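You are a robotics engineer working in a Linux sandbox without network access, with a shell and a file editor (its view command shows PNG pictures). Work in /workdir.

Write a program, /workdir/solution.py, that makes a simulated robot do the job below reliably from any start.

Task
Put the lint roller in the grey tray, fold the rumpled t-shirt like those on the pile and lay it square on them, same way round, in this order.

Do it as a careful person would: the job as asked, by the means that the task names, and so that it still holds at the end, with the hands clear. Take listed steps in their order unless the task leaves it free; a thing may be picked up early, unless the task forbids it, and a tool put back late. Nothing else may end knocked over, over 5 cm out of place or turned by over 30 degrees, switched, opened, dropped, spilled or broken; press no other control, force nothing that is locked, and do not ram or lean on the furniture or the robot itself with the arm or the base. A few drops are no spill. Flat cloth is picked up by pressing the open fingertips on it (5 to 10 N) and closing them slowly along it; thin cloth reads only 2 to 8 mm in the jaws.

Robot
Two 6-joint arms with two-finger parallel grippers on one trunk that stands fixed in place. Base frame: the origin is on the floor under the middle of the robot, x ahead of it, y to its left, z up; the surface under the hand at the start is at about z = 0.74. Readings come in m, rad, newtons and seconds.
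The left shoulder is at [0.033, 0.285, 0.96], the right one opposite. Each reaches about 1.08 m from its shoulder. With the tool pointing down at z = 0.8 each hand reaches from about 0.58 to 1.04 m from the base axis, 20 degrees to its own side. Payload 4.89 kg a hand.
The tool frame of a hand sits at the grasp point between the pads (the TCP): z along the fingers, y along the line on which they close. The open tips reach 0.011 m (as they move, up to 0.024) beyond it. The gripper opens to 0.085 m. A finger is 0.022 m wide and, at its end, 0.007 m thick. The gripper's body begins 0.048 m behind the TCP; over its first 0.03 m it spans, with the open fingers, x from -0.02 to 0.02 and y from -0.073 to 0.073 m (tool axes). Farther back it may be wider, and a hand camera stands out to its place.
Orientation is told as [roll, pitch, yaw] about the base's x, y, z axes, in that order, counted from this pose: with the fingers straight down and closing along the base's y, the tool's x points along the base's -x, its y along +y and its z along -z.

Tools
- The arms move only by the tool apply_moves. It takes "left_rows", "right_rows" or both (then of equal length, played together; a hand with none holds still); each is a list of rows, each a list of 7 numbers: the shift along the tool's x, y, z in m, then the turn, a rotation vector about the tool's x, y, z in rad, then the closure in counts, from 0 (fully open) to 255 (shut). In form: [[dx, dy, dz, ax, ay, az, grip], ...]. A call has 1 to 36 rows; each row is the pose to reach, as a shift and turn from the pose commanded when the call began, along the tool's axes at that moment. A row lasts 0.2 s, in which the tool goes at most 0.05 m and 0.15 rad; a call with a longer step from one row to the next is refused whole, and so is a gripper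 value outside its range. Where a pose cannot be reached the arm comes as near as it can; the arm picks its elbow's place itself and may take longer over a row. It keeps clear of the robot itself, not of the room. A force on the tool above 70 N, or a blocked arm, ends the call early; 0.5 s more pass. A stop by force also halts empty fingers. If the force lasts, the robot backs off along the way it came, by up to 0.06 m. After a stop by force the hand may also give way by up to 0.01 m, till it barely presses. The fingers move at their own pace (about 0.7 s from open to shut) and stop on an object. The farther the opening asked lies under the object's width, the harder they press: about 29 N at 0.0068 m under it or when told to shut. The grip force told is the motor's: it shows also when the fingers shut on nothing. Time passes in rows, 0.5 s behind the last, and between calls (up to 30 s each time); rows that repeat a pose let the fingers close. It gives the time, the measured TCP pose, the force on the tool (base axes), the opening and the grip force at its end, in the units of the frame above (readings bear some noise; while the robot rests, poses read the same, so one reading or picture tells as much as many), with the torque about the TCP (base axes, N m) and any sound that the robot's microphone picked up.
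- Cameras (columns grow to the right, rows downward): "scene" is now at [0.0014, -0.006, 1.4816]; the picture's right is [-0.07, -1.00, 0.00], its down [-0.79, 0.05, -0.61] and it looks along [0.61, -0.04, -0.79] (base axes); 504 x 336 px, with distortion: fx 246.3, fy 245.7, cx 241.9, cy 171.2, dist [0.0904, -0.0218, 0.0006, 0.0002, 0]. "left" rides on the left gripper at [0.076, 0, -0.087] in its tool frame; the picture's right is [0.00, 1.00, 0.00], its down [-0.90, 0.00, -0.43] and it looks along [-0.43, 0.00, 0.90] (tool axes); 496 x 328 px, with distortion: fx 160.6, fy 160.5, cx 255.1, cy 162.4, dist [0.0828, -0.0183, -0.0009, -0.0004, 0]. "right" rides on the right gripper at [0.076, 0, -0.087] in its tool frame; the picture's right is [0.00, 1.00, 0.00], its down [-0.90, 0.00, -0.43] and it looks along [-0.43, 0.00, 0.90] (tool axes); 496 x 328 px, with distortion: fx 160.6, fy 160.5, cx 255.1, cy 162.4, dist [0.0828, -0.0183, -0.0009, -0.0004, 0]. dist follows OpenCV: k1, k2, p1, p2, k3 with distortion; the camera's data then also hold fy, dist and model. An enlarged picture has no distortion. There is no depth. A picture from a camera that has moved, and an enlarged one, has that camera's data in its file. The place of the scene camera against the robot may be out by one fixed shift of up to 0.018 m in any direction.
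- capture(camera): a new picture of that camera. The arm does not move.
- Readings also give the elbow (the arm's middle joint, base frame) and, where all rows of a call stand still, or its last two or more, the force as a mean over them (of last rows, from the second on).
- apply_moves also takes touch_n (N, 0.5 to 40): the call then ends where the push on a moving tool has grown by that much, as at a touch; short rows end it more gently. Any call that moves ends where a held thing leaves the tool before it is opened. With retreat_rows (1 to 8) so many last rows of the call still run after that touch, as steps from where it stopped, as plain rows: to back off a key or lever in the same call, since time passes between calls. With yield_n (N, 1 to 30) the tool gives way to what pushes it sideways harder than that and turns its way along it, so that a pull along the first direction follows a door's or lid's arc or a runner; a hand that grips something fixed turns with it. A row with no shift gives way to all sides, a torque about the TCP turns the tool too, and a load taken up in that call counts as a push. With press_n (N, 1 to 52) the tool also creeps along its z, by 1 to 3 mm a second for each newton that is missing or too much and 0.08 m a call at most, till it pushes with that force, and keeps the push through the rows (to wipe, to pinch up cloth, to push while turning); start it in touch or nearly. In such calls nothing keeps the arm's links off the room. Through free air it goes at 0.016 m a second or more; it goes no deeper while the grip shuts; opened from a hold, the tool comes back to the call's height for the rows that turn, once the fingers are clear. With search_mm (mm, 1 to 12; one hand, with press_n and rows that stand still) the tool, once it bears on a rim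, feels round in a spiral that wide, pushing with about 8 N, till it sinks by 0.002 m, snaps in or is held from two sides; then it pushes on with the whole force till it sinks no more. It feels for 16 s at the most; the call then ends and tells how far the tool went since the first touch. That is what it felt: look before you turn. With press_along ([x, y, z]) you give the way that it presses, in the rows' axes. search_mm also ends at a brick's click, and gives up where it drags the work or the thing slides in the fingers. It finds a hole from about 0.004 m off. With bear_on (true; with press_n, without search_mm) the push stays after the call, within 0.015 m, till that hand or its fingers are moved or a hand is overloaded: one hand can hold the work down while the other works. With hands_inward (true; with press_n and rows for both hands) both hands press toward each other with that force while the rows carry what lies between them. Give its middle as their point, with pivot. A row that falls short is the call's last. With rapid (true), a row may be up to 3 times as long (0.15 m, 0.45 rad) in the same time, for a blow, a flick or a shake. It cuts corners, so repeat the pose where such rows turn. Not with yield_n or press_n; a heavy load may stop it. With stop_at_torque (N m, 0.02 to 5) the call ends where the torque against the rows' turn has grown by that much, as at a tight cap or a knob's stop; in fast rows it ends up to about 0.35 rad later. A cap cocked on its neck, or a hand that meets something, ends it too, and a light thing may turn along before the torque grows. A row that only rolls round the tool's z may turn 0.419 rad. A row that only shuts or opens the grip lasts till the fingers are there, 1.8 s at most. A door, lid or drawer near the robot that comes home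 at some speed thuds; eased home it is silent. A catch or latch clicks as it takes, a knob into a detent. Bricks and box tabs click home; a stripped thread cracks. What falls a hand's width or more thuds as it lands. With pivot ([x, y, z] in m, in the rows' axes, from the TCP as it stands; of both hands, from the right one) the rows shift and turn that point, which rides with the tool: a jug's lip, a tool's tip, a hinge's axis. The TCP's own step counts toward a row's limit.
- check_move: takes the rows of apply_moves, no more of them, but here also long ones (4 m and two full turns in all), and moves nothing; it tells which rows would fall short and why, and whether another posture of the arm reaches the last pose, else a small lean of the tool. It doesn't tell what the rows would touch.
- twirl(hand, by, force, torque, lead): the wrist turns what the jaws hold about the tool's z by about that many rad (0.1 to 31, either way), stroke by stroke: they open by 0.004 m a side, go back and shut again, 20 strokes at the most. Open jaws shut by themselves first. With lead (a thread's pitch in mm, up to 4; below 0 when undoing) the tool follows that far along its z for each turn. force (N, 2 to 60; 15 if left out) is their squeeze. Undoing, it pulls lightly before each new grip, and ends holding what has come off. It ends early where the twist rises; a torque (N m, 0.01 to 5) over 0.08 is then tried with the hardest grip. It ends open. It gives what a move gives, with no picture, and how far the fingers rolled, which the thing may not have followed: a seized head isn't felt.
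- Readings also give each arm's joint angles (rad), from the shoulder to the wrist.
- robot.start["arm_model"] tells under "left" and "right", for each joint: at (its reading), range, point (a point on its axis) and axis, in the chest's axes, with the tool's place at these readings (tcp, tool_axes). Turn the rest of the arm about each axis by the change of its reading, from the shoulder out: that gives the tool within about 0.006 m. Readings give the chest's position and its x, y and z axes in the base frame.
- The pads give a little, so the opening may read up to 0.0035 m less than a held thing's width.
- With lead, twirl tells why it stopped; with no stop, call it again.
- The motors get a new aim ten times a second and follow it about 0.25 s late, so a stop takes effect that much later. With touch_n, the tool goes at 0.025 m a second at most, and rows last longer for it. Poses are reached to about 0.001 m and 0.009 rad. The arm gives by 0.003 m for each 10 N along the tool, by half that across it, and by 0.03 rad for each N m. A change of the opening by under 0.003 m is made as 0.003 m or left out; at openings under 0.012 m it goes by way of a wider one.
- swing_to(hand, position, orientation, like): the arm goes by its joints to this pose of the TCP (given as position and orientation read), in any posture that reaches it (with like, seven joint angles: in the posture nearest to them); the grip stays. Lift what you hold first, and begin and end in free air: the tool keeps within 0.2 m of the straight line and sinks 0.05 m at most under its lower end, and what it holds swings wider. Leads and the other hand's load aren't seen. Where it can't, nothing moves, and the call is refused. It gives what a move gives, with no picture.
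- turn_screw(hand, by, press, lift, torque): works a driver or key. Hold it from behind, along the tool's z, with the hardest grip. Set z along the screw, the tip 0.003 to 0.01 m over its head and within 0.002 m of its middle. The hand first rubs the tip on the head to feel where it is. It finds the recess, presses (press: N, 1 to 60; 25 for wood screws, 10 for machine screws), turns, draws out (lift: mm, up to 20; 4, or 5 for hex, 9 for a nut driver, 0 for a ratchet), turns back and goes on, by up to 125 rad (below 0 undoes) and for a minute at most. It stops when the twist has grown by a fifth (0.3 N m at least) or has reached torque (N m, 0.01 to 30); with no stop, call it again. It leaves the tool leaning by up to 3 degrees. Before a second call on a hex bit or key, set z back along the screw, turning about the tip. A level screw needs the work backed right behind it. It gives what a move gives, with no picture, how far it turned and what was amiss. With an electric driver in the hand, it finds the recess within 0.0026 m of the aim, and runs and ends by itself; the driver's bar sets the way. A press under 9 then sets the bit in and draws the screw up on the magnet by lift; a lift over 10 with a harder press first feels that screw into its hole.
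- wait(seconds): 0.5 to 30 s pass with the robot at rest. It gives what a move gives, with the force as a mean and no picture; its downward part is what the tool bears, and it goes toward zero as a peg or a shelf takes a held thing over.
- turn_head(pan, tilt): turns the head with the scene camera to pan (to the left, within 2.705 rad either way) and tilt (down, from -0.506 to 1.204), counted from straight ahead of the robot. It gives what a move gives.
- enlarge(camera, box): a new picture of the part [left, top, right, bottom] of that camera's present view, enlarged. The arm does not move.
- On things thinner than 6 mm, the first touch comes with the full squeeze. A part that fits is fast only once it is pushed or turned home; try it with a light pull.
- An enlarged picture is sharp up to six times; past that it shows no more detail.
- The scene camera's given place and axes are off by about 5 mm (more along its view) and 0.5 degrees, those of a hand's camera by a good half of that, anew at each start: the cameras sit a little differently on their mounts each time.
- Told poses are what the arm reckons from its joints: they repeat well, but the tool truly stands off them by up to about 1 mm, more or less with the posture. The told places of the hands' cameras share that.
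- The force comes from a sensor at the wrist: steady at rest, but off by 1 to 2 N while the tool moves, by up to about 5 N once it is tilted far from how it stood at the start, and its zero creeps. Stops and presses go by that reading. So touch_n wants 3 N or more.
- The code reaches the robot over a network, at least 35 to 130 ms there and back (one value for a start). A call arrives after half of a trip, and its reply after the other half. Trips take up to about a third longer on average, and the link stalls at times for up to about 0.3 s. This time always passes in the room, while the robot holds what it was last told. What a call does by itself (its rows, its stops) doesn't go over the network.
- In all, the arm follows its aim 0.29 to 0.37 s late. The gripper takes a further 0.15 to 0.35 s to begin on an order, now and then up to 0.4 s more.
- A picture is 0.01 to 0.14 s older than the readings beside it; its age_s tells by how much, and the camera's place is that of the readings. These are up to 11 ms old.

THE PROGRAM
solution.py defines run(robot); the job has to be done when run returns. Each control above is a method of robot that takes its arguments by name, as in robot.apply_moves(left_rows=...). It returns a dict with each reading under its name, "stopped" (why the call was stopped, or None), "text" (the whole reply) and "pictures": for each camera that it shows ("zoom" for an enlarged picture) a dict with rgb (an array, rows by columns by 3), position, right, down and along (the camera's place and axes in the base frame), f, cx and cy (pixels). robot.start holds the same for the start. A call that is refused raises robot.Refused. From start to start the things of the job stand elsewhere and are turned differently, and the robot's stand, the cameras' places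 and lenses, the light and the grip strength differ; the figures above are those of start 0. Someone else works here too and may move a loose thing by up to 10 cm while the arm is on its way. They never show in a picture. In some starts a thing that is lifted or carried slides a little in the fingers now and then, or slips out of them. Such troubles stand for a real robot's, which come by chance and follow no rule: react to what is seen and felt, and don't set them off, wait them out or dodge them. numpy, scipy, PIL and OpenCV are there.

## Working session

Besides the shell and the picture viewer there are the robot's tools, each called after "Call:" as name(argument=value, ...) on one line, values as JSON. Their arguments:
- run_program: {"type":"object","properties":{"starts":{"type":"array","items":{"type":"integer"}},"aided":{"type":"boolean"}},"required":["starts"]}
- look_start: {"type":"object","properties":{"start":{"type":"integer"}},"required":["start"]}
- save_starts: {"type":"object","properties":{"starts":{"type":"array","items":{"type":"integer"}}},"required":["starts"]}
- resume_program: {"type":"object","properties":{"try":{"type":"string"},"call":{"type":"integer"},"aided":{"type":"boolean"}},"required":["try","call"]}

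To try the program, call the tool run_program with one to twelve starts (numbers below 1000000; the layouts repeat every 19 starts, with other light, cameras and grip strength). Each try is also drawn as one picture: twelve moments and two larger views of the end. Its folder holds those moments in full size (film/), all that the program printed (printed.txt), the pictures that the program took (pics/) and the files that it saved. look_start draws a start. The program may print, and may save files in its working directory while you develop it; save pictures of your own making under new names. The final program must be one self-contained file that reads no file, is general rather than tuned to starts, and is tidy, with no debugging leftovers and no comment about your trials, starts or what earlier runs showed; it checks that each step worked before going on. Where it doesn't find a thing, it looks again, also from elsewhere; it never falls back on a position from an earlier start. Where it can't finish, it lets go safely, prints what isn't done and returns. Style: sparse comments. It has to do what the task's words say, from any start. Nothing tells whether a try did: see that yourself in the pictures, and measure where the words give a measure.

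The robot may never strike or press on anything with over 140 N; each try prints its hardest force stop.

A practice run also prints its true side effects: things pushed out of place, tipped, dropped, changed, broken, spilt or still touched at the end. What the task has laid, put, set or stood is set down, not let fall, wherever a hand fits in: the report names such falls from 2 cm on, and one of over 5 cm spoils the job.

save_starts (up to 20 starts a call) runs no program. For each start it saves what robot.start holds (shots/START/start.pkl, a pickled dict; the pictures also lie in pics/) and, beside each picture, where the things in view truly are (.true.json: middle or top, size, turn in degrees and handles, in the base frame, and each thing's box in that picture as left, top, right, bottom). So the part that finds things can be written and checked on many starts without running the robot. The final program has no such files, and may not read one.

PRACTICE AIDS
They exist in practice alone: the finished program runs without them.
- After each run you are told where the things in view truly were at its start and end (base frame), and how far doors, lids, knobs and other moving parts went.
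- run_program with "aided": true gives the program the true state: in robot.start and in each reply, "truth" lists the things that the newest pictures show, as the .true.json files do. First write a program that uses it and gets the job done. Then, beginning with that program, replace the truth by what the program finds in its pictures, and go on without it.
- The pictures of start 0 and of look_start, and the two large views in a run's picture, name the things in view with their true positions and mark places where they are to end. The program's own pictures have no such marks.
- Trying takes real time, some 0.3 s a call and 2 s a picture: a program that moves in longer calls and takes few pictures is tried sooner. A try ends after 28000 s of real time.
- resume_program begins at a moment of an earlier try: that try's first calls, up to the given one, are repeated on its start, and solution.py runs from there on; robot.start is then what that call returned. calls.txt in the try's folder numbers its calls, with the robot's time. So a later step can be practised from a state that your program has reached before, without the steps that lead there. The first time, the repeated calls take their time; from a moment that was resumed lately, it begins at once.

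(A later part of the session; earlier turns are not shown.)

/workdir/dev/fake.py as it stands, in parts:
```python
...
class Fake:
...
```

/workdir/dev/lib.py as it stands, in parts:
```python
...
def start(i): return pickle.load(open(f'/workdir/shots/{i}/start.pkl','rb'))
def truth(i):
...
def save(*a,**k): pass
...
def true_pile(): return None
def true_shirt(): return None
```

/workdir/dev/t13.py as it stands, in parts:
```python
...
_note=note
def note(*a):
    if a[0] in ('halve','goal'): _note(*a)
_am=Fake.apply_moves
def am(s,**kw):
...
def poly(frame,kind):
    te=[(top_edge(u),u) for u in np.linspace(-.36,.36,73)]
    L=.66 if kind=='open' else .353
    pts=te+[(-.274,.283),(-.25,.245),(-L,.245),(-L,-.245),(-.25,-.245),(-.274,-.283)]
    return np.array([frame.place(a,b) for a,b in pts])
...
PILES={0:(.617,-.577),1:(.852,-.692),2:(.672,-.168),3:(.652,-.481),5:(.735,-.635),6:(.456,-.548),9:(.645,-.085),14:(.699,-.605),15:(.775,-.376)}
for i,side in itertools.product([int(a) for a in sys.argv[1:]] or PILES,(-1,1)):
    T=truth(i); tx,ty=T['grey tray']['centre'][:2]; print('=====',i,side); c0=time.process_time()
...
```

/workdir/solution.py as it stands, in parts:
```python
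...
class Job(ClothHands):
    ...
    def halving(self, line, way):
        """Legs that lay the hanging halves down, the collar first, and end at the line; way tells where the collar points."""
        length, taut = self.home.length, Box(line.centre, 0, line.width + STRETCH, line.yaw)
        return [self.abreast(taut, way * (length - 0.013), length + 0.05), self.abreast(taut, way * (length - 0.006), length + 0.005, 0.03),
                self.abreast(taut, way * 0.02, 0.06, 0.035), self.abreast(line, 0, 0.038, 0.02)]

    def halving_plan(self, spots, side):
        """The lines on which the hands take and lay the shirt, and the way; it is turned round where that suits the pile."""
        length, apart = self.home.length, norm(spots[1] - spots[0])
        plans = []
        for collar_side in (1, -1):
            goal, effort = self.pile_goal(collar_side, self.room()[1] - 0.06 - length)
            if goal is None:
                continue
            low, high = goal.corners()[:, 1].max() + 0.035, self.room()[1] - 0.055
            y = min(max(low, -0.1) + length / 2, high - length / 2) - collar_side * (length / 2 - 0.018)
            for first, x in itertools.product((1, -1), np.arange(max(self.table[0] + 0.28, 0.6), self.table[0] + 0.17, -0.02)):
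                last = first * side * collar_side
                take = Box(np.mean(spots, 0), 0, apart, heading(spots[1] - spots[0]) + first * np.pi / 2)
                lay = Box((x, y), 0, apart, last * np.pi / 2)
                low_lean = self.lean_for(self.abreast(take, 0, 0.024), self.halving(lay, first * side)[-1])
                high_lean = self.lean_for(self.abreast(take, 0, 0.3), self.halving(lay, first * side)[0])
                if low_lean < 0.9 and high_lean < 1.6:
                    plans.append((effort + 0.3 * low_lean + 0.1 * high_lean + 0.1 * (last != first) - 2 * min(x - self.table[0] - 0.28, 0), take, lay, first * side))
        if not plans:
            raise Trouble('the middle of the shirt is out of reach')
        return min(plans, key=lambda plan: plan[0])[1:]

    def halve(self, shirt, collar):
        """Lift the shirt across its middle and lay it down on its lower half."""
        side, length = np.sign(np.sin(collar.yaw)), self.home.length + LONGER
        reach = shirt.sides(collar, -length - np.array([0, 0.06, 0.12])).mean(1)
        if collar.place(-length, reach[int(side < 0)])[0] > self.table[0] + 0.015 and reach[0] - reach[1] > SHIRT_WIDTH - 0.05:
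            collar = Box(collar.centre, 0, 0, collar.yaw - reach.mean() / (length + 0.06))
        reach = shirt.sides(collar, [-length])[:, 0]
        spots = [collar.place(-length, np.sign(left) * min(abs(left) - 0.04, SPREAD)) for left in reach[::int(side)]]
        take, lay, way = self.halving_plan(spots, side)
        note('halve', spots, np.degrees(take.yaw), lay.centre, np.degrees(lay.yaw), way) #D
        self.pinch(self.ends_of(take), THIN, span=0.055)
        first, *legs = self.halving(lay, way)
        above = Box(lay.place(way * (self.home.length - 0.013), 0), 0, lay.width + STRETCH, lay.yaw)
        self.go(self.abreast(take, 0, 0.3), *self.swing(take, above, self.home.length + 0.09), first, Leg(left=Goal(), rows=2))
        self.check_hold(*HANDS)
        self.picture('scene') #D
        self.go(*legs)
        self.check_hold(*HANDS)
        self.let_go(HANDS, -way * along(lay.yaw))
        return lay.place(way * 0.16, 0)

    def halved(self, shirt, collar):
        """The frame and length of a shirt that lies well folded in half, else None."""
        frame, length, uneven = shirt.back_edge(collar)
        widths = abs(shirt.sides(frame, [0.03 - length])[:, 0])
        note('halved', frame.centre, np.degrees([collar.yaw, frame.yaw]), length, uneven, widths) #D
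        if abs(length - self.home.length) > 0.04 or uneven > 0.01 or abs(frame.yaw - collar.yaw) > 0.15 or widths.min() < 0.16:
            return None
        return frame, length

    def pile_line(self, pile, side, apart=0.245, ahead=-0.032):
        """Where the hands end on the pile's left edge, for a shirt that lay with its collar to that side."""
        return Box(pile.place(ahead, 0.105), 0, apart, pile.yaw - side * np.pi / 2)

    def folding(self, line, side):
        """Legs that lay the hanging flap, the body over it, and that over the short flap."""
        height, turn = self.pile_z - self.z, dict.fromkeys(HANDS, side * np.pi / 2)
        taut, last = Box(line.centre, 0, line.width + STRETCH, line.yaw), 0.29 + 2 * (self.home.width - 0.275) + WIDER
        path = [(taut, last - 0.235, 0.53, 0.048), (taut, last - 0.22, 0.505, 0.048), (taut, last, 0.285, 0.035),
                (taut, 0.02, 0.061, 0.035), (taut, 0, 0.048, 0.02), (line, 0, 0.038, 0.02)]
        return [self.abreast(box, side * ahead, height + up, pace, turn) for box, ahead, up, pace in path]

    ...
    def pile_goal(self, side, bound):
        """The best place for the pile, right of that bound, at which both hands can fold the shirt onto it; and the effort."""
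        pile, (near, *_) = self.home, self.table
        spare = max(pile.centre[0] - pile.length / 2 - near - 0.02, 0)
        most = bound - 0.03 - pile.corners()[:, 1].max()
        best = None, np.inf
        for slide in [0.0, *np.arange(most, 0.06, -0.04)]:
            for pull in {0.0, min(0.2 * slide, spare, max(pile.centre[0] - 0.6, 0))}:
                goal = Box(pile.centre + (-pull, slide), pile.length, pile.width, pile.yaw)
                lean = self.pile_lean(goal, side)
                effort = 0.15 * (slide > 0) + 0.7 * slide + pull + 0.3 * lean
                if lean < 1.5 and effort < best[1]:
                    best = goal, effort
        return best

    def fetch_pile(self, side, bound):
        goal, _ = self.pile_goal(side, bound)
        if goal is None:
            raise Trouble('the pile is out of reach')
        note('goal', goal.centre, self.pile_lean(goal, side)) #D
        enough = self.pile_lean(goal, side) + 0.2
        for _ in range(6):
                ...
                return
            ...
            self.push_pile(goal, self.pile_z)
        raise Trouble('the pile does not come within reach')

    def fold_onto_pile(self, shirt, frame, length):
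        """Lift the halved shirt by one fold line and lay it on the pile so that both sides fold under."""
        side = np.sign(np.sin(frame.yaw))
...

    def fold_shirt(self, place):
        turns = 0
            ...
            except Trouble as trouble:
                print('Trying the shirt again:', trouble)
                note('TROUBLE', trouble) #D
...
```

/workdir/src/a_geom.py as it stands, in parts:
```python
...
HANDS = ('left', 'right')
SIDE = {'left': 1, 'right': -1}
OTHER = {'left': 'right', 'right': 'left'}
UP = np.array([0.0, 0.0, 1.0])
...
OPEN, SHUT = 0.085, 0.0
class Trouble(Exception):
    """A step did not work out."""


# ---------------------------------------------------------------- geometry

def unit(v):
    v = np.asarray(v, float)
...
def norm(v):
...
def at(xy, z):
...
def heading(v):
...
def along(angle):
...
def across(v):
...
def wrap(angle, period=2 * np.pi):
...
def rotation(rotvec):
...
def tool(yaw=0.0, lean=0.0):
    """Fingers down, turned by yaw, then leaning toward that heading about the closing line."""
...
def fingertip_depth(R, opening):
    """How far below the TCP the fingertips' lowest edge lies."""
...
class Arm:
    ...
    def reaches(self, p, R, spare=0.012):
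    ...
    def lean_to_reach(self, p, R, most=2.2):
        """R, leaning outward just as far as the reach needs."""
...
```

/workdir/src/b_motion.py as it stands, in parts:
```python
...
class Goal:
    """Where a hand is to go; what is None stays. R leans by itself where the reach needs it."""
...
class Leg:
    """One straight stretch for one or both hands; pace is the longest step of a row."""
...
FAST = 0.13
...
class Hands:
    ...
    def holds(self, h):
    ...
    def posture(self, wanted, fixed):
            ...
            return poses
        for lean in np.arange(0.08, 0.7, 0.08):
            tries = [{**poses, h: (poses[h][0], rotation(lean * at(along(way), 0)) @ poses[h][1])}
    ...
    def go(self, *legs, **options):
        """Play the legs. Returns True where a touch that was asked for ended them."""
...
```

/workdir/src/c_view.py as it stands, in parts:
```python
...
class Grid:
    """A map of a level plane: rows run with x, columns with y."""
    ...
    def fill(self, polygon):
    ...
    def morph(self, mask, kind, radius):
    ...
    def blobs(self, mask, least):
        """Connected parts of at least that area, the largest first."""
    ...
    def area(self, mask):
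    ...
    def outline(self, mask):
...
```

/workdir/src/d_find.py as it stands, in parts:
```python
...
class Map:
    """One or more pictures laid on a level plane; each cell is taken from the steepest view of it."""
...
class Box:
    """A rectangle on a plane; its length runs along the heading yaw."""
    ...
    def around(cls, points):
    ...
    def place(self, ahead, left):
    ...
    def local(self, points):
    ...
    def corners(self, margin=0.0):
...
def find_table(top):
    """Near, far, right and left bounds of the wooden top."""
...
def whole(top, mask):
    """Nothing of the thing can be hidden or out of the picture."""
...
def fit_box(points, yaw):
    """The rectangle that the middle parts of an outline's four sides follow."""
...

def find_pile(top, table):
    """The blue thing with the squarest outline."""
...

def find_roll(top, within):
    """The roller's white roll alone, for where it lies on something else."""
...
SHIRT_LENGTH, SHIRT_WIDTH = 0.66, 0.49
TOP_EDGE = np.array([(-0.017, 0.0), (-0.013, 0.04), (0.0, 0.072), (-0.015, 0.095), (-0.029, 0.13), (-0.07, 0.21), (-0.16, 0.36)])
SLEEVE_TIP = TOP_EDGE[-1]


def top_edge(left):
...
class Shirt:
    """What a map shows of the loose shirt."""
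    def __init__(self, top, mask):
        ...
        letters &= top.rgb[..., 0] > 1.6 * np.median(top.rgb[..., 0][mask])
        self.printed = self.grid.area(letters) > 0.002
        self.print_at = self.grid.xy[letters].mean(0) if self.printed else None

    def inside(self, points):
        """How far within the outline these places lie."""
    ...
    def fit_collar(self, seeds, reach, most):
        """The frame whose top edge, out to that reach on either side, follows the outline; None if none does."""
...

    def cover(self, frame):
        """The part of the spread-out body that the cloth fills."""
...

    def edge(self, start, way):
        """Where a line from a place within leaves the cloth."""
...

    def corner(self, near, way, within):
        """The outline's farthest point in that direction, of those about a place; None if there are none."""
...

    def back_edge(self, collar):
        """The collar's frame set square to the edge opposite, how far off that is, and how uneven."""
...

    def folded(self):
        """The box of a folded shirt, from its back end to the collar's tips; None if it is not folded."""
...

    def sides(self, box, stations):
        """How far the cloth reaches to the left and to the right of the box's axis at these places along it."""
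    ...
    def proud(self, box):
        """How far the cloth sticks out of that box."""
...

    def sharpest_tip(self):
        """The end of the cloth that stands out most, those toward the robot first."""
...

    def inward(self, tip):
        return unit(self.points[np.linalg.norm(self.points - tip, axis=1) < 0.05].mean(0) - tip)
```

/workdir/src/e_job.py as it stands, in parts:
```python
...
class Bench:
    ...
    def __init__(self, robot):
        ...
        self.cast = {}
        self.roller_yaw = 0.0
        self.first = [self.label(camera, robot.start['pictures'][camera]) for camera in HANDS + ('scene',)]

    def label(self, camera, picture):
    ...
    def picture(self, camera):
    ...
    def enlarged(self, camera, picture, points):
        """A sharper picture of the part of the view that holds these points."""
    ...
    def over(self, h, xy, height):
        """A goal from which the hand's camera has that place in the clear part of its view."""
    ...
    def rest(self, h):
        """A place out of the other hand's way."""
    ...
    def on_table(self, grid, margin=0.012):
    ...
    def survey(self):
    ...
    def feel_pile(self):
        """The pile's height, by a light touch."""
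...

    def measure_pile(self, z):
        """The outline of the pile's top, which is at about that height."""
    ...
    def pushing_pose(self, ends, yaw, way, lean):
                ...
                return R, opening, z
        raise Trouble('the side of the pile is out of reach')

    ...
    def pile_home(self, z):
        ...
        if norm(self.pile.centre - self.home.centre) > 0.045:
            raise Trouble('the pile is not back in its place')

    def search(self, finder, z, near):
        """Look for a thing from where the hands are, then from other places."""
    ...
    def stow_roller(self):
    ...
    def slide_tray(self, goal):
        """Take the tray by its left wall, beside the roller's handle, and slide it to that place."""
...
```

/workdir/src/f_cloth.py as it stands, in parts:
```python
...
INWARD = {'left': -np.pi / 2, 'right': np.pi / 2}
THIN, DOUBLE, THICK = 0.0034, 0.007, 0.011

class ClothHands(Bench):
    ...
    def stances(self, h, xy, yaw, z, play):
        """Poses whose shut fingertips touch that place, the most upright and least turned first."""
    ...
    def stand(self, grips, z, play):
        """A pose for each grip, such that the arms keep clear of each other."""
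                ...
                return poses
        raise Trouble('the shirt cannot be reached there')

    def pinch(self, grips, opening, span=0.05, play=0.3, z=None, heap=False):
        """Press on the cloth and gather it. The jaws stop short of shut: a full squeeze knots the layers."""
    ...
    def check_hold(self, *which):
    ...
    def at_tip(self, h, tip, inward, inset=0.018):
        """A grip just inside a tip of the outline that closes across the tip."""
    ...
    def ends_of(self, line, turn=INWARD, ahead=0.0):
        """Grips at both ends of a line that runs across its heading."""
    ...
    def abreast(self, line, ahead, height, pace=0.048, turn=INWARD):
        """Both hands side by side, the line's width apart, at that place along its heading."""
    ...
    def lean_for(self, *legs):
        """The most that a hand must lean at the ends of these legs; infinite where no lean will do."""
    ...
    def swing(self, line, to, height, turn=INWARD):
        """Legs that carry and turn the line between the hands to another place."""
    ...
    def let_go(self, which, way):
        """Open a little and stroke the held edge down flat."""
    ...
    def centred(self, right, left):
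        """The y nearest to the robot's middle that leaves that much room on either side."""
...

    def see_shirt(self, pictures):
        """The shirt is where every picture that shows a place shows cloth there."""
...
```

```bash
cd /workdir; mkdir -p old/src_019; cp src/*.py old/src_019/; python3 - <<'E'
import re
def sub(f,a,b,n=1):
    s=open(f).read(); assert s.count(a)>=1,(f,a); 
    if n==1: assert s.count(a)==1,(f,a,s.count(a))
    open(f,'w').write(s.replace(a,b))
def between(f,a,b,new):
    s=open(f).read(); i=s.index(a); j=s.index(b,i) if b else len(s); open(f,'w').write(s[:i]+new+s[j:])

sub('src/a_geom.py','''    """A step did not work out."""
''','''    """A step did not work out."""


class OutOfReach(Trouble):
    """A step cannot be begun as the shirt lies."""
''')
sub('src/b_motion.py','np.arange(0.08, 0.7, 0.08)','np.arange(0.08, 1.1, 0.08)')

f='src/d_find.py'
between(f,'def find_pile(top, table):','def find_roll(','''def agreed_cloth(grid, pictures, z, within):
    """Cloth is where every picture that shows a place shows cloth there; this undoes most parallax."""
    tops = [Map(grid, [picture], z) for picture in pictures]
    cloth = [top.cloth(within) for top in tops]
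    return np.any(cloth, 0) & ~np.any([top.seen & ~c for top, c in zip(tops, cloth)], 0)


def find_pile(grid, cloth):
    """The piece of cloth with the squarest outline."""
    found = []
    for mask in grid.blobs(cloth, 0.06):
        box = Box.around(grid.outline(mask))
        found.append((grid.area(mask) / (box.length * box.width), mask))
    if not found:
        return None
    fullness, mask = max(found, key=lambda item: item[0])
    return mask if fullness > 0.8 else None


''')
sub(f,"SLEEVE_TIP = TOP_EDGE[-1]\n","")
between(f,'    def cover(self, frame):','    def edge(','''    def cover(self, frame, near):
        """The part of the spread-out body that the cloth fills, as far as that lies beyond the table's near edge."""
        places = np.array([frame.place(ahead, left) for ahead in np.linspace(-0.09, 0.02 - SHIRT_LENGTH, 20)
                           for left in np.linspace(-0.47, 0.47, 16) * SHIRT_WIDTH])
        seen = places[:, 0] > near + 0.01
        return float(np.mean(self.inside(places[seen]) > 0)) if seen.mean() > 0.6 else 0.0

''')
between(f,'    def corner(self, near, way, within):','    def back_edge(','')
between(f,'    def folded(self):','    def sides(','''    def folded(self, yaw):
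        """The box of a folded shirt that lies about along that heading, out to the collar's tips; else None."""
        box = fit_box(self.outline, yaw)
        collar = self.fit_collar([np.array([*box.place(way * (box.length / 2 + 0.012), left), heading(way * along(box.yaw))])
                                  for way in (1, -1) for left in (-0.02, 0, 0.02)], 0.1, 0.008)
        if collar is None or not 0.2 < box.width < 0.4 or abs(wrap(box.yaw - collar.yaw, np.pi)) > 0.35:
            return None
        box.yaw = collar.yaw + wrap(box.yaw - collar.yaw, np.pi)
        (front, self.collar_left), back = box.local(collar.centre), -box.length / 2
        return Box(box.place((front + back) / 2, 0), front - back, box.width, box.yaw)

''')
between(f,'    def sharpest_tip(self):','    def inward(','''    def sharpest_tip(self, free):
        """The end of the cloth that stands out most, those toward the robot and well within the free part first."""
        body = self.grid.morph(self.mask, cv2.MORPH_OPEN, 0.03)
        cells = tuple(np.int32(np.round((self.outline - self.grid.low) / self.grid.cell)).T)
        beyond = self.grid.cell * ndimage.distance_transform_edt(~body)[cells] if body.any() else 0
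        room = np.minimum(self.grid.cell * ndimage.distance_transform_edt(free)[cells], 0.04)
        offset = self.outline - self.centre
        return self.outline[np.argmax(beyond + 3 * room + 0.15 * np.linalg.norm(offset, axis=1) - 0.15 * offset[:, 0])]

''')
sub(f,'''        self.printed = self.grid.area(letters) > 0.002
''','''        self.print_area = self.grid.area(letters)
        self.printed = self.print_area > 0.002
''')

f='src/e_job.py'
sub(f,"find_pile(top, table)","find_pile(self.grid, top.cloth(table))")
between(f,'    def measure_pile(self, z):','    def search(','''    def see_pile(self, z, views):
        """The cloth at the pile's place, on the plane at that height, from views given as (ahead, left, height)."""
        pile, pictures = self.pile, []
        for ahead, left, height in views:
            self.go(Leg(right=self.over('right', pile.place(ahead, left), height), pace=FAST))
            pictures.append(self.enlarged('right', self.picture('right'), [at(c, z) for c in pile.corners(0.11)]))
        grid = Grid(pile.centre - 0.35, pile.centre + 0.35, 0.002)
        top = Map(grid, pictures, z)
        save('pile', top.rgb) #D
        mask = find_pile(grid, agreed_cloth(grid, pictures, z, grid.fill(pile.corners(0.11)) & self.on_table(grid, -0.02)))
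        return Shirt(top, mask) if mask is not None and whole(top, mask) else None

    def measure_pile(self, z):
        """Find the outline of the pile's top, which is at about that height."""
        for view in ((0.01, 0, 0.42), (-0.04, 0.06, 0.5), (0.07, -0.06, 0.5)):
            seen = self.see_pile(z - 0.004, [view])
            box = seen and seen.folded(self.pile.yaw)
            if box is not None:
                self.pile = box
                note('pile', box.centre, box.length, box.width, np.degrees(box.yaw), z, seen.printed and box.local(seen.print_at), 1e4 * seen.print_area, true_pile()) #D
                return seen
        raise Trouble('the pile is not in sight')

    def pushing_pose(self, ends, yaw, way):
        """Orientation, opening and height with which both fingers push side by side between these places."""
        arm = self.hands.arm['right']
        for tilt in np.arange(0, 0.61, 0.05):
            R = rotation(-tilt * at(across(along(yaw)), 0)) @ tool(yaw + way * np.pi / 2)
            opening = min(OPEN, 0.025 / max(np.sin(tilt), 0.01))
            z = self.z + 0.004 + fingertip_depth(R, opening)
            if all(arm.reaches(at(xy, z + dz), R) for xy in ends for dz in (0, 0.1)):
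                return R, opening, z
        raise Trouble('the side of the pile is out of reach')

    def push_pile(self, goal, z):
        """Push the pile sideways toward that box with the flats of the fingers, then look at it."""
        pile, ahead = self.pile, along(goal.yaw)
        sideways = (goal.centre - pile.centre) @ across(ahead)
        way, distance = np.sign(sideways), abs(sideways)
        normal = way * across(ahead)
        drift = np.clip((goal.centre - pile.centre) @ ahead / distance, -0.24, 0.24)
        contact = pile.place(0.008 - drift * pile.width / 2, -way * pile.width / 2)
        path = normal + drift * ahead
        R, opening, level = self.pushing_pose([contact - 0.045 * normal, contact + distance * path], goal.yaw, way)
        if opening < OPEN:
            distance = min(distance, 0.13)
        begin, end = contact - 0.045 * normal, contact + distance * path - 0.014 * normal
        self.go(Leg(left=self.rest('left'), right=Goal(at(begin, level + 0.14), R, opening), pace=FAST),
                Leg(right=Goal(at(begin, level + 0.04))))
        if self.go(Leg(right=Goal(at(begin, level))), touch_n=6):
            end = begin
        else:
            self.go(Leg(right=Goal(at(contact - 0.014 * normal, level)), pace=0.012), Leg(right=Goal(at(end, level)), pace=0.018))
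            self.pile = Box(pile.centre + distance * path, pile.length, pile.width, goal.yaw)
        self.go(Leg(right=Goal(at(end - 0.03 * normal, level + 0.01))), Leg(right=Goal(at(end - 0.04 * normal, level + 0.15))))
        self.measure_pile(z)

    def bring_pile(self, goal, z):
        """A push drifts only so far lengthwise, so a lengthwise error is taken out in a zigzag."""
        for _ in range(6):
            ahead, left = goal.local(self.pile.centre)
            if abs(left) < 0.018 and abs(ahead) < 0.03:
                return
            zigzag = abs(ahead) > 0.025 + 0.24 * abs(left)
            self.push_pile(Box(goal.place(ahead / 2, abs(left) + abs(ahead) / 0.45), 0, 0, goal.yaw) if zigzag and left < 0.03 else goal, z)
        if norm(self.pile.centre - goal.centre) > 0.04:
            raise Trouble('the pile does not come to its place')

''')

f='src/f_cloth.py'
sub(f,"THIN, DOUBLE, THICK = 0.0034, 0.007, 0.011","THIN, DOUBLE = 0.0034, 0.007")
sub(f,"raise Trouble('the shirt cannot be reached there')","raise OutOfReach('the shirt cannot be reached there')")
between(f,'    def see_shirt(self, pictures):',None,'''    def free_part(self):
        grid = self.grid
        return self.on_table(grid, 0.002) & ~grid.fill(self.pile.corners(0.016)) & ~grid.fill(self.tray.corners())

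    def see_shirt(self, pictures):
        top = Map(self.grid, pictures, self.z + 0.006)
        save('top', top.rgb) #D
        note('truth', true_shirt() and (true_shirt()['own_corners'], true_shirt()['neck'], true_shirt()['lies_open'], true_shirt()['top_z'])) #D
        parts = self.grid.blobs(agreed_cloth(self.grid, pictures, top.z, self.free_part()), 0.004)
        return Shirt(top, ndimage.binary_fill_holes(parts[0])) if parts else None

    def look(self, place):
        """The shirt as the free hands' cameras see it from above; None if it is not on the free part of the table."""
        near, (right, left) = self.table[0], self.room()
        for x, y in (place, (near + 0.3, right + 0.05), (near + 0.3, left - 0.2)):
            goals = {h: self.over(h, (min(x, 0.8), y + 0.21 * SIDE[h]), 0.42) for h in HANDS}
            self.go(Leg({h: Goal(goal.p, tool(INWARD[h]), OPEN) for h, goal in goals.items()}, FAST))
            pictures = [self.picture(h) for h in HANDS]
            seen = find_table(Map(self.grid, pictures, self.z))
            if seen is not None and seen[0] < near:
                self.table = (seen[0], *self.table[1:])
            shirt = self.see_shirt(pictures)
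            if shirt is not None:
                return shirt
        return None

    def take_up(self, shirt):
        """One hand takes the shirt by an end, or off the pile if it is not seen beside that. Returns the hand."""
        if shirt is None:
            spot, z = self.pile.place(self.dice.uniform(-0.1, 0.05), self.dice.uniform(0.04, 0.11)), self.pile_z
            grips = {h: (spot, 0.0) for h in HANDS}
        else:
            spot, z = shirt.sharpest_tip(self.free_part()), self.z
            grips = {h: self.at_tip(h, spot, shirt.inward(spot), self.dice.uniform(0.014, 0.028)) for h in HANDS}
        h = 'left' if spot[1] > -0.25 and next(self.stances('left', *grips['left'], z, 1.6), None) else 'right'
        self.go(Leg({OTHER[h]: self.rest(OTHER[h])}, FAST))
        self.pinch({h: grips[h]}, 0.0045, play=1.6, z=z, heap=True)
        return h

    def hang(self, h, y):
        """Raise this hand till the shirt hangs free, as near to that y as it reaches."""
        arm, near = self.hands.arm[h], self.table[0]
        p = np.array([max(near + 0.2, 0.55), y, self.z + 0.84])
        while arm.lean_to_reach(p, tool()) is None and abs(p[1] - arm.base[1]) > 0.01:
            p[:2] = max(p[0] - 0.012, near + 0.12), p[1] + 0.01 * np.sign(arm.base[1] - p[1])
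        self.go(Leg({h: Goal(at(self.hands.p[h], max(self.hands.p[h][2], self.z + 0.3)))}),
                Leg({h: Goal(p, tool()), OTHER[h]: self.rest(OTHER[h])}), Leg({h: Goal()}, rows=2))
        self.check_hold(h)
        return p[:2]

    def take_lowest(self, h):
        """Hang the shirt from this hand, trail its lower end on the table and take that with the other."""
        other, hands = OTHER[h], self.hands
        right, left = self.room()
        x, y = self.hang(h, max(right + 0.12, -0.12) if h == 'left' else min(max(right + 0.42, 0.1), left - 0.12))
        note('hang', hands.p[h], true_shirt() and (true_shirt()['own_corners'], true_shirt()['neck'])) #D
        trail = np.clip(left + 0.03 - y, 0.3, 0.44) if h == 'left' else 0.44
        view = self.over(other, (x + 0.03, y - (0.44 - trail) / 2 * SIDE[h]), 0.33)
        self.go(Leg({h: Goal((max(x, self.table[0] + 0.2), y + trail * SIDE[h], self.z + 0.84 - 0.95 * trail)), other: view}))
        for attempt in range(3):
            self.check_hold(h)
            shirt = self.see_shirt([self.picture(other)])
            ends = [] if shirt is None else shirt.outline[(hands.p[h][1] - shirt.outline[:, 1]) * SIDE[h] > 0.1]
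            if len(ends):
                tip = ends[np.argmax(np.linalg.norm(ends - hands.p[h][:2], axis=1))]
                try:
                    return self.pinch({other: self.at_tip(other, tip, shirt.inward(tip), 0.018 + 0.008 * attempt)}, THIN, play=1.6)
                except Trouble as trouble:
                    print('Trying the lower end again:', trouble)
                    note('TROUBLE', trouble) #D
            self.go(Leg({other: Goal(hands.p[other] + 0.03 * UP, opening=0.05)}),
                    Leg({h: Goal(hands.p[h] - 0.05 * UP), other: view}))
        raise Trouble('the lower end of the shirt could not be taken')

    def put_down(self, h):
        """This hand lays its end down and lets go, while the other holds on."""
        other, hands = OTHER[h], self.hands
        right, left = self.room()
        x = max(self.table[0] + 0.18, min(hands.p[h][0], 0.7))
        y = np.clip(hands.p[other][1] + 0.35 * SIDE[h], right + 0.1, left - 0.1)
        aside = (x, y - 0.35 * SIDE[h], np.clip(hands.p[other][2], self.z + 0.12, self.z + 0.3))
        self.go(Leg({h: Goal((x, y, self.z + 0.1)), other: Goal(aside)}), Leg({h: Goal(opening=0.05)}, rows=2),
                Leg({h: Goal((x, y + 0.05 * SIDE[h], self.z + 0.25))}))

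    def stretch(self, y, yaw, length, depth, tension):
        """Hold the shirt taut between the hands. Returns the line at which they are to lay it, as far off as they reach."""
        hands = self.hands
        near, far = self.table[:2]
        line = Box((min(near + depth + 0.16, far - 0.14), y), 0, length, yaw)
        while line.centre[0] > near and self.lean_for(self.abreast(line, 0.045, 0.045)) > (
                0.3 if line.centre[0] > near + depth - 0.07 else 0.9):
            line.centre[0] -= 0.01
        most, line.width = length + 0.14, length - 0.09
        self.go(Leg({h: Goal(at(hands.p[h], max(hands.p[h][2], self.z + 0.22))) for h in HANDS}))
        self.tauten(line, max(self.run_up(line, depth), near + 0.08 - line.centre[0]), depth + 0.1, tension, most)
        self.picture('scene') #D
        return line

    def run_up(self, line, depth):
        """How far before the line the drag begins."""
        return max(-depth - 0.16, (0.33 + line.width / 2 * abs(np.sin(line.yaw)) - line.centre[0]) / np.cos(line.yaw))

    def lay_out(self, line, depth, tension):
        """Drag the taut shirt away from the robot onto the table and let go."""
        legs = [self.abreast(line, self.run_up(line, depth), depth + 0.03), self.abreast(line, -0.14, 0.1),
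                self.abreast(line, 0, 0.055, 0.03)]
        line.width -= 0.01 * tension + 0.01
        self.go(*legs, self.abreast(line, 0, 0.042))
        self.check_hold(*HANDS)
        self.let_go(HANDS, along(line.yaw))

    def lay_aside(self, h):
        """Lay the shirt that this hand holds in a heap on the free part of the table."""
        y = self.centred(0.3, 0.2)
        x = self.hang(h, y)[0]
        x = max(x, self.table[0] + 0.2)
        self.go(Leg({h: Goal((x, y, self.z + 0.62))}), Leg({h: Goal((x + 0.1, y, self.z + 0.12))}))

    def put_all_down(self):
        """Whatever is still held is laid on the free part of the table; the hands end open and raised."""
        hands = self.hands
        holding = [h for h in HANDS if hands.holds(h)]
        self.go(Leg({h: Goal(hands.p[h] + 0.03 * UP, opening=None if h in holding else 0.05) for h in HANDS}))
        if any(hands.p[h][2] > self.z + 0.16 or hands.p[h][1] < self.room()[0] for h in holding):
            self.go(Leg({h: Goal(at(hands.p[h], max(hands.p[h][2], self.z + 0.3))) for h in HANDS}))
            if len(holding) == 1:
                self.lay_aside(*holding)
            else:
                line = Box((max(self.table[0] + 0.2, 0.5), self.centred(0.3, 0.2)), 0, 0.25, 0.0)
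                self.go(self.abreast(line, 0, 0.55), self.abreast(line, 0.13, 0.12))
        elif holding:
            self.go(Leg({h: Goal(at(hands.p[h], self.z + 0.045)) for h in holding}))
        self.open_up()

    def open_up(self):
        hands = self.hands
        self.go(Leg({h: Goal(opening=0.05) for h in HANDS}),
                Leg({h: Goal(at(hands.p[h], max(hands.p[h][2], self.z + 0.25))) for h in HANDS}))
''')
sub('src/e_job.py',"        self.roller_yaw = 0.0\n","        self.roller_yaw = 0.0\n        self.dice = np.random.default_rng(0)\n")
E
cat > src/g_fold.py <<'E'


# ---------------------------------------------------------------- the job

STRETCH = 0.012
SHOULDER = 0.2


class Job(ClothHands):
    def shake_out(self, shirt):
        """Each lowest point of the hanging shirt is an outer corner: take such in turn till a diagonal spans the hands."""
        h = self.take_up(shirt)
        self.take_lowest(h)
        turned = float(np.clip(np.mean(self.room()) - 0.12, 0, 0.27))
        for _ in range(4):
            self.put_down(h)
            h = OTHER[h]
            self.take_lowest(h)
            line = self.stretch(self.centred(0.38, 0.38), turned, 0.78, 0.44, 1.7)
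            if line.width > 0.75:
                break
        self.lay_out(line, 0.44, 1.7)
        self.place, self.turns = line.place(-0.2, 0), 0

    def turn_over(self, shirt, collar):
        """Take the near side by hem and top edge and lay it out as the far side.

        Cloth beyond the grip on the top edge flops over, so the front is turned up by the sleeve."""
        side = np.sign(np.sin(collar.yaw))
        hem, shoulder = HANDS[::-int(side)]
        ahead, left = collar.local(shirt.outline).T
        corner = shirt.outline[np.argmax(side * left - ahead)]
        inward = -along(collar.yaw + side * 0.52)
        for out in (SHOULDER,) if shirt.printed else (OUT, 0.27, SHOULDER):
            expected = collar.place(top_edge(out), side * out)
            tip = shirt.edge(expected + 0.055 * inward, -inward)
            if norm(tip - expected) < 0.045 and tip[0] > self.table[0] + 0.012:
                break
        note('turn', out, tip - expected, corner - collar.place(-SHIRT_LENGTH, side * SHIRT_WIDTH / 2)) #D
        if norm(corner - collar.place(-SHIRT_LENGTH, side * SHIRT_WIDTH / 2)) > 0.22 or norm(tip - expected) > 0.05:
            raise OutOfReach('the near side of the shirt is hidden')
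        self.pinch({shoulder: self.at_tip(shoulder, tip, inward, 0.018),
                    hem: self.at_tip(hem, corner, shirt.inward(corner), 0.013)}, THIN, play=1.6)
        self.turns += 1
        span = np.array([SHIRT_LENGTH + top_edge(out), out - SHIRT_WIDTH / 2])
        beyond, depth = -side * top_edge(out) / 2, out + 0.34
        line = self.stretch(self.centred(0.37 - beyond, 0.37 + beyond), TURNED * (np.mean(self.room()) > 0.25) - side * heading(span),
                            norm(span), depth, TENSION)
        self.lay_out(line, depth, TENSION)
        self.place, self.spread = line.centre + (-0.27, beyond), out > SHOULDER

    def halving(self, line, way):
        """Legs that lay the hanging halves down, the collar first, and end at the line; way tells where the collar points."""
        length, taut = self.home.length, Box(line.centre, 0, line.width + STRETCH, line.yaw)
        return [self.abreast(taut, way * (length - 0.013), length + 0.05), self.abreast(taut, way * (length - 0.006), length + 0.005, 0.03),
                self.abreast(taut, way * 0.02, 0.06, 0.035), self.abreast(line, 0, 0.038, 0.02)]

    def halving_swing(self, take, lay, way):
        above = Box(lay.place(way * (self.home.length - 0.013), 0), 0, lay.width + STRETCH, lay.yaw)
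        return [self.abreast(take, 0, 0.3), *self.swing(take, above, self.home.length + 0.07)]

    def halving_plan(self, spots, side):
        """The lines on which the hands take and lay the shirt, and the way; it is turned round where that suits the pile."""
        length, apart, near = self.home.length, norm(spots[1] - spots[0]), self.table[0]
        high = self.room()[1] - 0.055
        takes = {}
        for first in (1, -1):
            take = Box(np.mean(spots, 0), 0, apart, heading(spots[1] - spots[0]) + first * np.pi / 2)
            try:
                self.stand(self.ends_of(take), self.z, 0.3)
                takes[first] = take, self.lean_for(self.abreast(take, 0, 0.024))
            except OutOfReach:
                continue
        plans = []
        for collar_side in (1, -1):
            goal, effort = self.pile_goal(collar_side, high - length)
            if goal is None:
                continue
            low = goal.corners()[:, 1].max() + 0.04
            middle = min(max(low, -0.1) + length / 2, high - length / 2)
            for first, x, y in itertools.product(takes, np.arange(max(near + 0.28, 0.6), near + 0.17, -0.025),
                                                 {middle, min(middle + 0.08, high - length / 2)}):
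                (take, lean), way = takes[first], first * side
                lay = Box((x, y - collar_side * (length / 2 - 0.018)), 0, apart, way * collar_side * np.pi / 2)
                lean = max(lean, self.lean_for(self.abreast(lay, 0, 0.038)))
                if lean < 0.9:
                    plans.append((effort + 0.3 * lean + 0.1 * (side != collar_side) + 2 * max(near + 0.28 - x, 0)
                                  + 0.2 * (y - middle), take, lay, way))
        for _, take, lay, way in sorted(plans, key=lambda plan: plan[0]):
            if self.lean_for(*self.halving(lay, way), *self.halving_swing(take, lay, way)) < 1.6:
                return take, lay, way
        raise OutOfReach('the middle of the shirt is out of reach')

    def halve(self, shirt, collar):
        """Lift the shirt across its middle and lay it down on its lower half."""
        side, length = np.sign(np.sin(collar.yaw)), self.home.length + LONGER
        reach = shirt.sides(collar, -length - np.array([0, 0.06, 0.12])).mean(1)
        if collar.place(-length, reach[int(side < 0)])[0] > self.table[0] + 0.015 and reach[0] - reach[1] > SHIRT_WIDTH - 0.05:
            collar = Box(collar.centre, 0, 0, collar.yaw - reach.mean() / (length + 0.06))
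        note('open', reach, collar.local(shirt.print_at), [collar.local(shirt.edge(collar.place(-0.3, left), -along(collar.yaw)))[0] for left in (-0.18, 0, 0.18)]) #D
        reach = shirt.sides(collar, [-length])[:, 0]
        spots = [collar.place(-length, np.sign(left) * min(abs(left) - 0.025, SPREAD)) for left in reach[::int(side)]]
        take, lay, way = self.halving_plan(spots, side)
        note('halve', spots, np.degrees(take.yaw), lay.centre, np.degrees(lay.yaw), way) #D
        self.pinch(self.ends_of(take), THIN, span=0.055)
        self.spread = False
        first, *legs = self.halving(lay, way)
        self.go(*self.halving_swing(take, lay, way), first, Leg(left=Goal(), rows=2))
        self.check_hold(*HANDS)
        self.picture('scene') #D
        self.go(*legs)
        self.check_hold(*HANDS)
        self.let_go(HANDS, -way * along(lay.yaw))
        self.place = lay.place(way * 0.16, 0)

    def halved(self, shirt, collar):
        """The frame and length of a shirt that lies well folded in half, else None."""
        frame, length, uneven = shirt.back_edge(collar)
        widths = abs(shirt.sides(frame, [0.03 - length])[:, 0])
        note('halved', frame.centre, np.degrees([collar.yaw, frame.yaw]), length, uneven, widths, frame.local(shirt.print_at)) #D
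        if abs(length - self.home.length) > 0.04 or uneven > 0.01 or abs(frame.yaw - collar.yaw) > 0.15 or widths.min() < 0.16:
            return None
        return frame, length

    def pile_line(self, pile, side, apart=0.245, ahead=-0.032):
        """Where the hands end on the pile's left edge, for a shirt that lay with its collar to that side."""
        return Box(pile.place(ahead, 0.105), 0, apart, pile.yaw - side * np.pi / 2)

    def folding(self, line, side):
        """Legs that lay the hanging flap, the body over it, and that over the short flap."""
        height, turn = self.pile_z - self.z, dict.fromkeys(HANDS, side * np.pi / 2)
        taut, last = Box(line.centre, 0, line.width + STRETCH, line.yaw), 0.29 + 2 * (self.home.width - 0.275) + WIDER
        path = [(taut, last - 0.235, 0.53, 0.048), (taut, last - 0.22, 0.505, 0.048), (taut, last, 0.285, 0.035),
                (taut, 0.02, 0.061, 0.035), (taut, 0, 0.048, 0.02), (line, 0, 0.038, 0.02)]
        return [self.abreast(box, side * ahead, height + up, pace, turn) for box, ahead, up, pace in path]

    def pile_lean(self, pile, side):
        legs = self.folding(self.pile_line(pile, side), side)
        return max(self.lean_for(legs[0], legs[2]), 2 * self.lean_for(legs[-1]))

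    def pile_goal(self, side, bound):
        """The best place for the pile, right of that bound, at which both hands can fold the shirt onto it; and the effort."""
        pile, near = self.waiting, self.table[0]
        spare = max(pile.centre[0] - pile.length / 2 - near - 0.015, 0)
        most = bound - 0.028 - pile.corners()[:, 1].max()
        best = None, np.inf
        for slide in [0.0, *np.arange(most, 0.06, -0.04)]:
            for pull in {0.0, min(0.22 * slide, spare, max(pile.centre[0] - 0.6, 0))}:
                goal = Box(pile.centre + (-pull, slide), pile.length, pile.width, pile.yaw)
                lean = self.pile_lean(goal, side)
                effort = 0.15 * (slide > 0) + 0.7 * slide + pull + 0.4 * lean
                if lean < 1.5 and effort < best[1]:
                    best = goal, effort
        return best

    def fetch_pile(self, side, bound):
        goal, _ = self.pile_goal(side, bound)
        if goal is None:
            raise OutOfReach('the pile is out of reach')
        note('goal', goal.centre, self.pile_lean(goal, side)) #D
        enough = self.pile_lean(goal, side) + 0.25
        self.go(Leg(left=self.rest('left'), pace=FAST))
        self.measure_pile(self.pile_z)
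        for _ in range(6):
            if self.pile_lean(self.pile, side) < enough or abs(goal.local(self.pile.centre)[1]) < 0.008:
                break
            self.push_pile(goal, self.pile_z)
        if self.pile_lean(self.pile, side) > 1.7:
            raise Trouble('the pile does not come within reach')

    def fold_onto_pile(self, shirt, frame, length):
        """Lift the halved shirt by one fold line and lay it on the pile so that both sides fold under."""
        side = np.sign(np.sin(frame.yaw))
        ends = min(SHIRT_LENGTH - 2 * length - 0.035, -0.07), 0.023 - length
        take = Box(frame.place(np.mean(ends), self.home.width / 2 + 0.003), 0, ends[0] - ends[1], frame.yaw - side * np.pi / 2)
        turn = dict.fromkeys(HANDS, side * np.pi / 2)
        self.fetch_pile(side, shirt.outline[:, 1].min())
        self.pinch(self.ends_of(take, turn), DOUBLE, span=0.055)
        line = self.pile_line(self.pile, side, take.width, np.mean(ends) + length / 2)
        first, *legs = self.folding(line, side)
        above = Box(line.place(side * 0.055, 0), 0, line.width + STRETCH, line.yaw)
        self.go(self.abreast(take, -0.05 * (side < 0), 0.45, turn=turn), *self.swing(take, above, 0.57, turn), first, Leg(left=Goal(), rows=3))
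        self.check_hold(*HANDS)
        self.picture('scene') #D
        self.go(*legs)
        self.check_hold(*HANDS)
        self.let_go(HANDS, -side * along(line.yaw))
        self.go(Leg(left=self.rest('left'), pace=FAST))

    def lies_neatly(self):
        """Whether the shirt on the pile has its edges, collar and print where the pile has them."""
        under = self.pile
        seen = self.see_pile(self.pile_z + 0.004, [(-0.1, -0.14, 0.42), (-0.06, 0.14, 0.42), (0.04, 0, 0.42)])
        box = seen and seen.printed and seen.folded(under.yaw)
        note('true', true_shirt(), true_pile()) #D
        if not box:
            return False
        edges = abs(under.local(box.centre)) + ((box.length - under.length) / 2, (box.width - under.width) / 2)
        note('laid', under.local(box.centre), box.length, box.width, np.degrees(box.yaw - under.yaw), 'edges', edges, 'proud', seen.proud(box), seen.proud(under), 'collar', seen.collar_left, 'print', under.local(seen.print_at), 1e4 * seen.print_area) #D
        return bool(edges.max() < 0.025 and seen.proud(box) < 0.02 and abs(wrap(box.yaw - under.yaw)) < 0.1
                    and abs(seen.collar_left) < 0.03 and norm(under.local(seen.print_at) - self.print_at) < 0.045)

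    def clear_pile(self, shirt):
        """Take the shirt away from the pile, and push that back out of the way."""
        if shirt is None or shirt.outline[:, 1].min() < self.room()[0] + 0.08:
            self.lay_aside(self.take_up(shirt))
            self.open_up()
        self.measure_pile(self.pile_z)
        self.bring_pile(self.waiting, self.pile_z)

    def next_steps(self):
        """What can be done with the shirt as it lies, the best first."""
        shirt = self.look(self.place)
        collar = shirt and shirt.collar()
        cover = collar and shirt.cover(collar, self.table[0])
        note('state', collar and (collar.centre, np.degrees(collar.yaw), cover), shirt and (shirt.miss, shirt.printed), self.spread, self.turns) #D
        halved = collar and shirt.printed and self.halved(shirt, collar)
        if halved:
            yield self.fold_onto_pile, (shirt, *halved)
        if shirt is None or norm(self.pile.centre - self.waiting.centre) > 0.05:
            yield self.clear_pile, (shirt,)
        if collar and abs(np.sin(collar.yaw)) > 0.3:
            if self.spread and shirt.printed and cover > 0.75:
                yield self.halve, (shirt, collar)
            if cover > 0.48 and self.turns < 4:
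                yield self.turn_over, (shirt, collar)
        yield self.shake_out, (shirt,)

    def advance(self):
        """Do one step. Returns True once the shirt lies neatly on the pile."""
        for step, arguments in self.next_steps():
            try:
                step(*arguments)
            except OutOfReach as trouble:
                note('OUT', step.__name__, trouble) #D
                continue
            return step == self.fold_onto_pile and self.lies_neatly()
        return False

    def fold_shirt(self):
        self.place, self.spread, self.turns = np.array([self.table[0] + 0.2, np.mean(self.room())]), False, 0
        troubled = False
        for _ in range(STEPS):
            if self.hands.now['clock'] > LIMIT: break #D
            try:
                if troubled:
                    self.put_all_down()
                troubled = False
                if self.advance():
                    self.stacked = True
                    return
            except Trouble as trouble:
                print('Trying the shirt again:', trouble)
                note('TROUBLE', trouble) #D
                troubled = True
        raise Trouble('the shirt does not come to lie neatly on the pile')

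    def prepare(self):
        self.survey()
        self.feel_pile()
        seen = self.measure_pile(self.pile_z)
        self.home = self.waiting = self.pile
        self.print_at = self.pile.local(seen.print_at) if seen.printed else np.zeros(2)
        self.stacked, self.tray_home = False, None

    def make_room(self):
        """Slide the tray to the table's left end, and the pile to its right end if it stands before the robot."""
        self.tray_home = self.tray.centre.copy()
        self.slide_tray(np.array([self.tray_home[0], self.table[3] - 0.075]))
        slide = self.table[2] + 0.005 - self.pile.corners()[:, 1].min()
        if self.room()[0] > -0.15 and slide < -0.03:
            self.push_pile(Box(self.pile.centre + (0, slide), 0, 0, self.pile.yaw), self.pile_z)
            self.waiting = self.pile

    def pile_back(self):
        self.bring_pile(self.home, self.pile_z + 0.016 * self.stacked)

    def tray_back(self):
        self.go(Leg(right=self.rest('right'), pace=FAST))
        self.stow_roller()
        self.slide_tray(self.tray_home)

    def stand_clear(self):
        self.go(Leg({h: self.rest(h) for h in HANDS}, FAST))


def attempt(missing, *steps):
    """Run the steps; where one fails, say what is not done."""
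    try:
        for step in steps:
            step()
    except Exception as error:
        print(f'Not done: {missing} ({error})')
        note('NOT DONE', missing, _tb.format_exc()) #D
        return False
    return True


def run(robot):
    job = Job(robot)
    if not attempt('the lint roller is not in the tray and the shirt is not folded', job.prepare, job.stow_roller):
        attempt('the hands are not clear', job.open_up)
        return
    if not attempt('the shirt is not folded on the pile', job.make_room, job.fold_shirt):
        attempt('the shirt was not set down', job.put_all_down)
        attempt('the hands are not open', job.open_up)
    attempt('the pile is not back in its place', job.pile_back)
    attempt('the tray with the lint roller is not back in its place', job.tray_back)
    attempt('the hands are not clear', job.stand_clear)
E
cat > dev/p.py <<'E'
import os, re
START = int(re.search(r'start(\d+)', os.getcwd()).group(1)) if 'start' in os.getcwd() else 0
STEPS, LIMIT = 30, 400
LONGER, WIDER, SPREAD = -0.014, 0.0, 0.2
OUT = 0.33 if START in (0, 3, 5, 7, 12) else 0.28
TENSION, TURNED = 2.5, 0.1
E
python3 - <<'E'
s=open('/workdir/dev/t13.py').read()
i=s.index("for i,side in itertools")
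s=s[:i]+'''OUT=float(os.environ.get('OUT',.28))
for i,side in itertools.product([int(a) for a in sys.argv[1:]] or PILES,(-1,1)):
    T=truth(i); tx,ty=T['grey tray']['centre'][:2]; print('=====',i,side); c0=time.process_time()
    f=Fake(start(i),None); job=Job(f); job.table=(tx-.215,tx+.535,ty-1.05,ty+.25); job.grid=Grid((tx-.365,ty-1.08),(tx+.535,ty+.28),.003)
    job.tray=Box((tx,ty+.175),.3,.127,0); job.pile=job.home=job.waiting=Box(PILES[i] if i in PILES else T['folded blue t-shirt']['centre'][:2],.353,.273,YAW.get(i,0.03)); job.pile_z=.779
    job.picture=lambda c: None; job.slide_tray=lambda g: None; job.turns=0; job.stacked=True
    def mp(z): 
        job.go(Leg(right=job.over('right', job.pile.place(0.01, 0), 0.42), pace=FAST)); return shirt(job,job.pile.corners())
    job.measure_pile=mp
    _taut=job.tauten
    def tauten(line,*a): f.taut=line.width+0.07; r=_taut(line,*a); f.taut=9; return r
    job.tauten=tauten; f.taut=9
    _lay=job.stretch
    def stretch(*a): f.line=_lay(*a); return f.line
    job.stretch=stretch
    def lookpose():
        x,y=job.place; goals={h:job.over(h,(min(x,0.8),y+0.21*SIDE[h]),0.42) for h in HANDS}
        job.go(Leg({h:Goal(goal.p,tool(INWARD[h]),OPEN) for h,goal in goals.items()},FAST))
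    def see(pics):
        h=max(HANDS,key=lambda h:f.p[h][2]-10*(f.o[h]>0.02)); return shirt(job,Box(f.p[h][:2]-[0,SIDE[h]*.22],.1,.36,0).corners())
    job.see_shirt=see
    _plan=job.halving_plan
    def plan(*a): f.plan=_plan(*a); return f.plan
    job.halving_plan=plan
    def laid(out):
        L=f.line; hem=L.place(0.02,-side*(L.width/2+.015)); yaw=L.yaw+side*np.pi/2+side*np.arctan2(out-.245,.66+top_edge(out)); fr=Box(hem,0,0,yaw); return Box(fr.place(.66,side*.245),0,0,yaw)
    try:
        t=f.clock; times=[]
        def step(n):
            global t
            if hasattr(f,'step'): times.append((f.step,round(f.clock-t)))
            t=f.clock; f.step=n
        step('room'); job.make_room()
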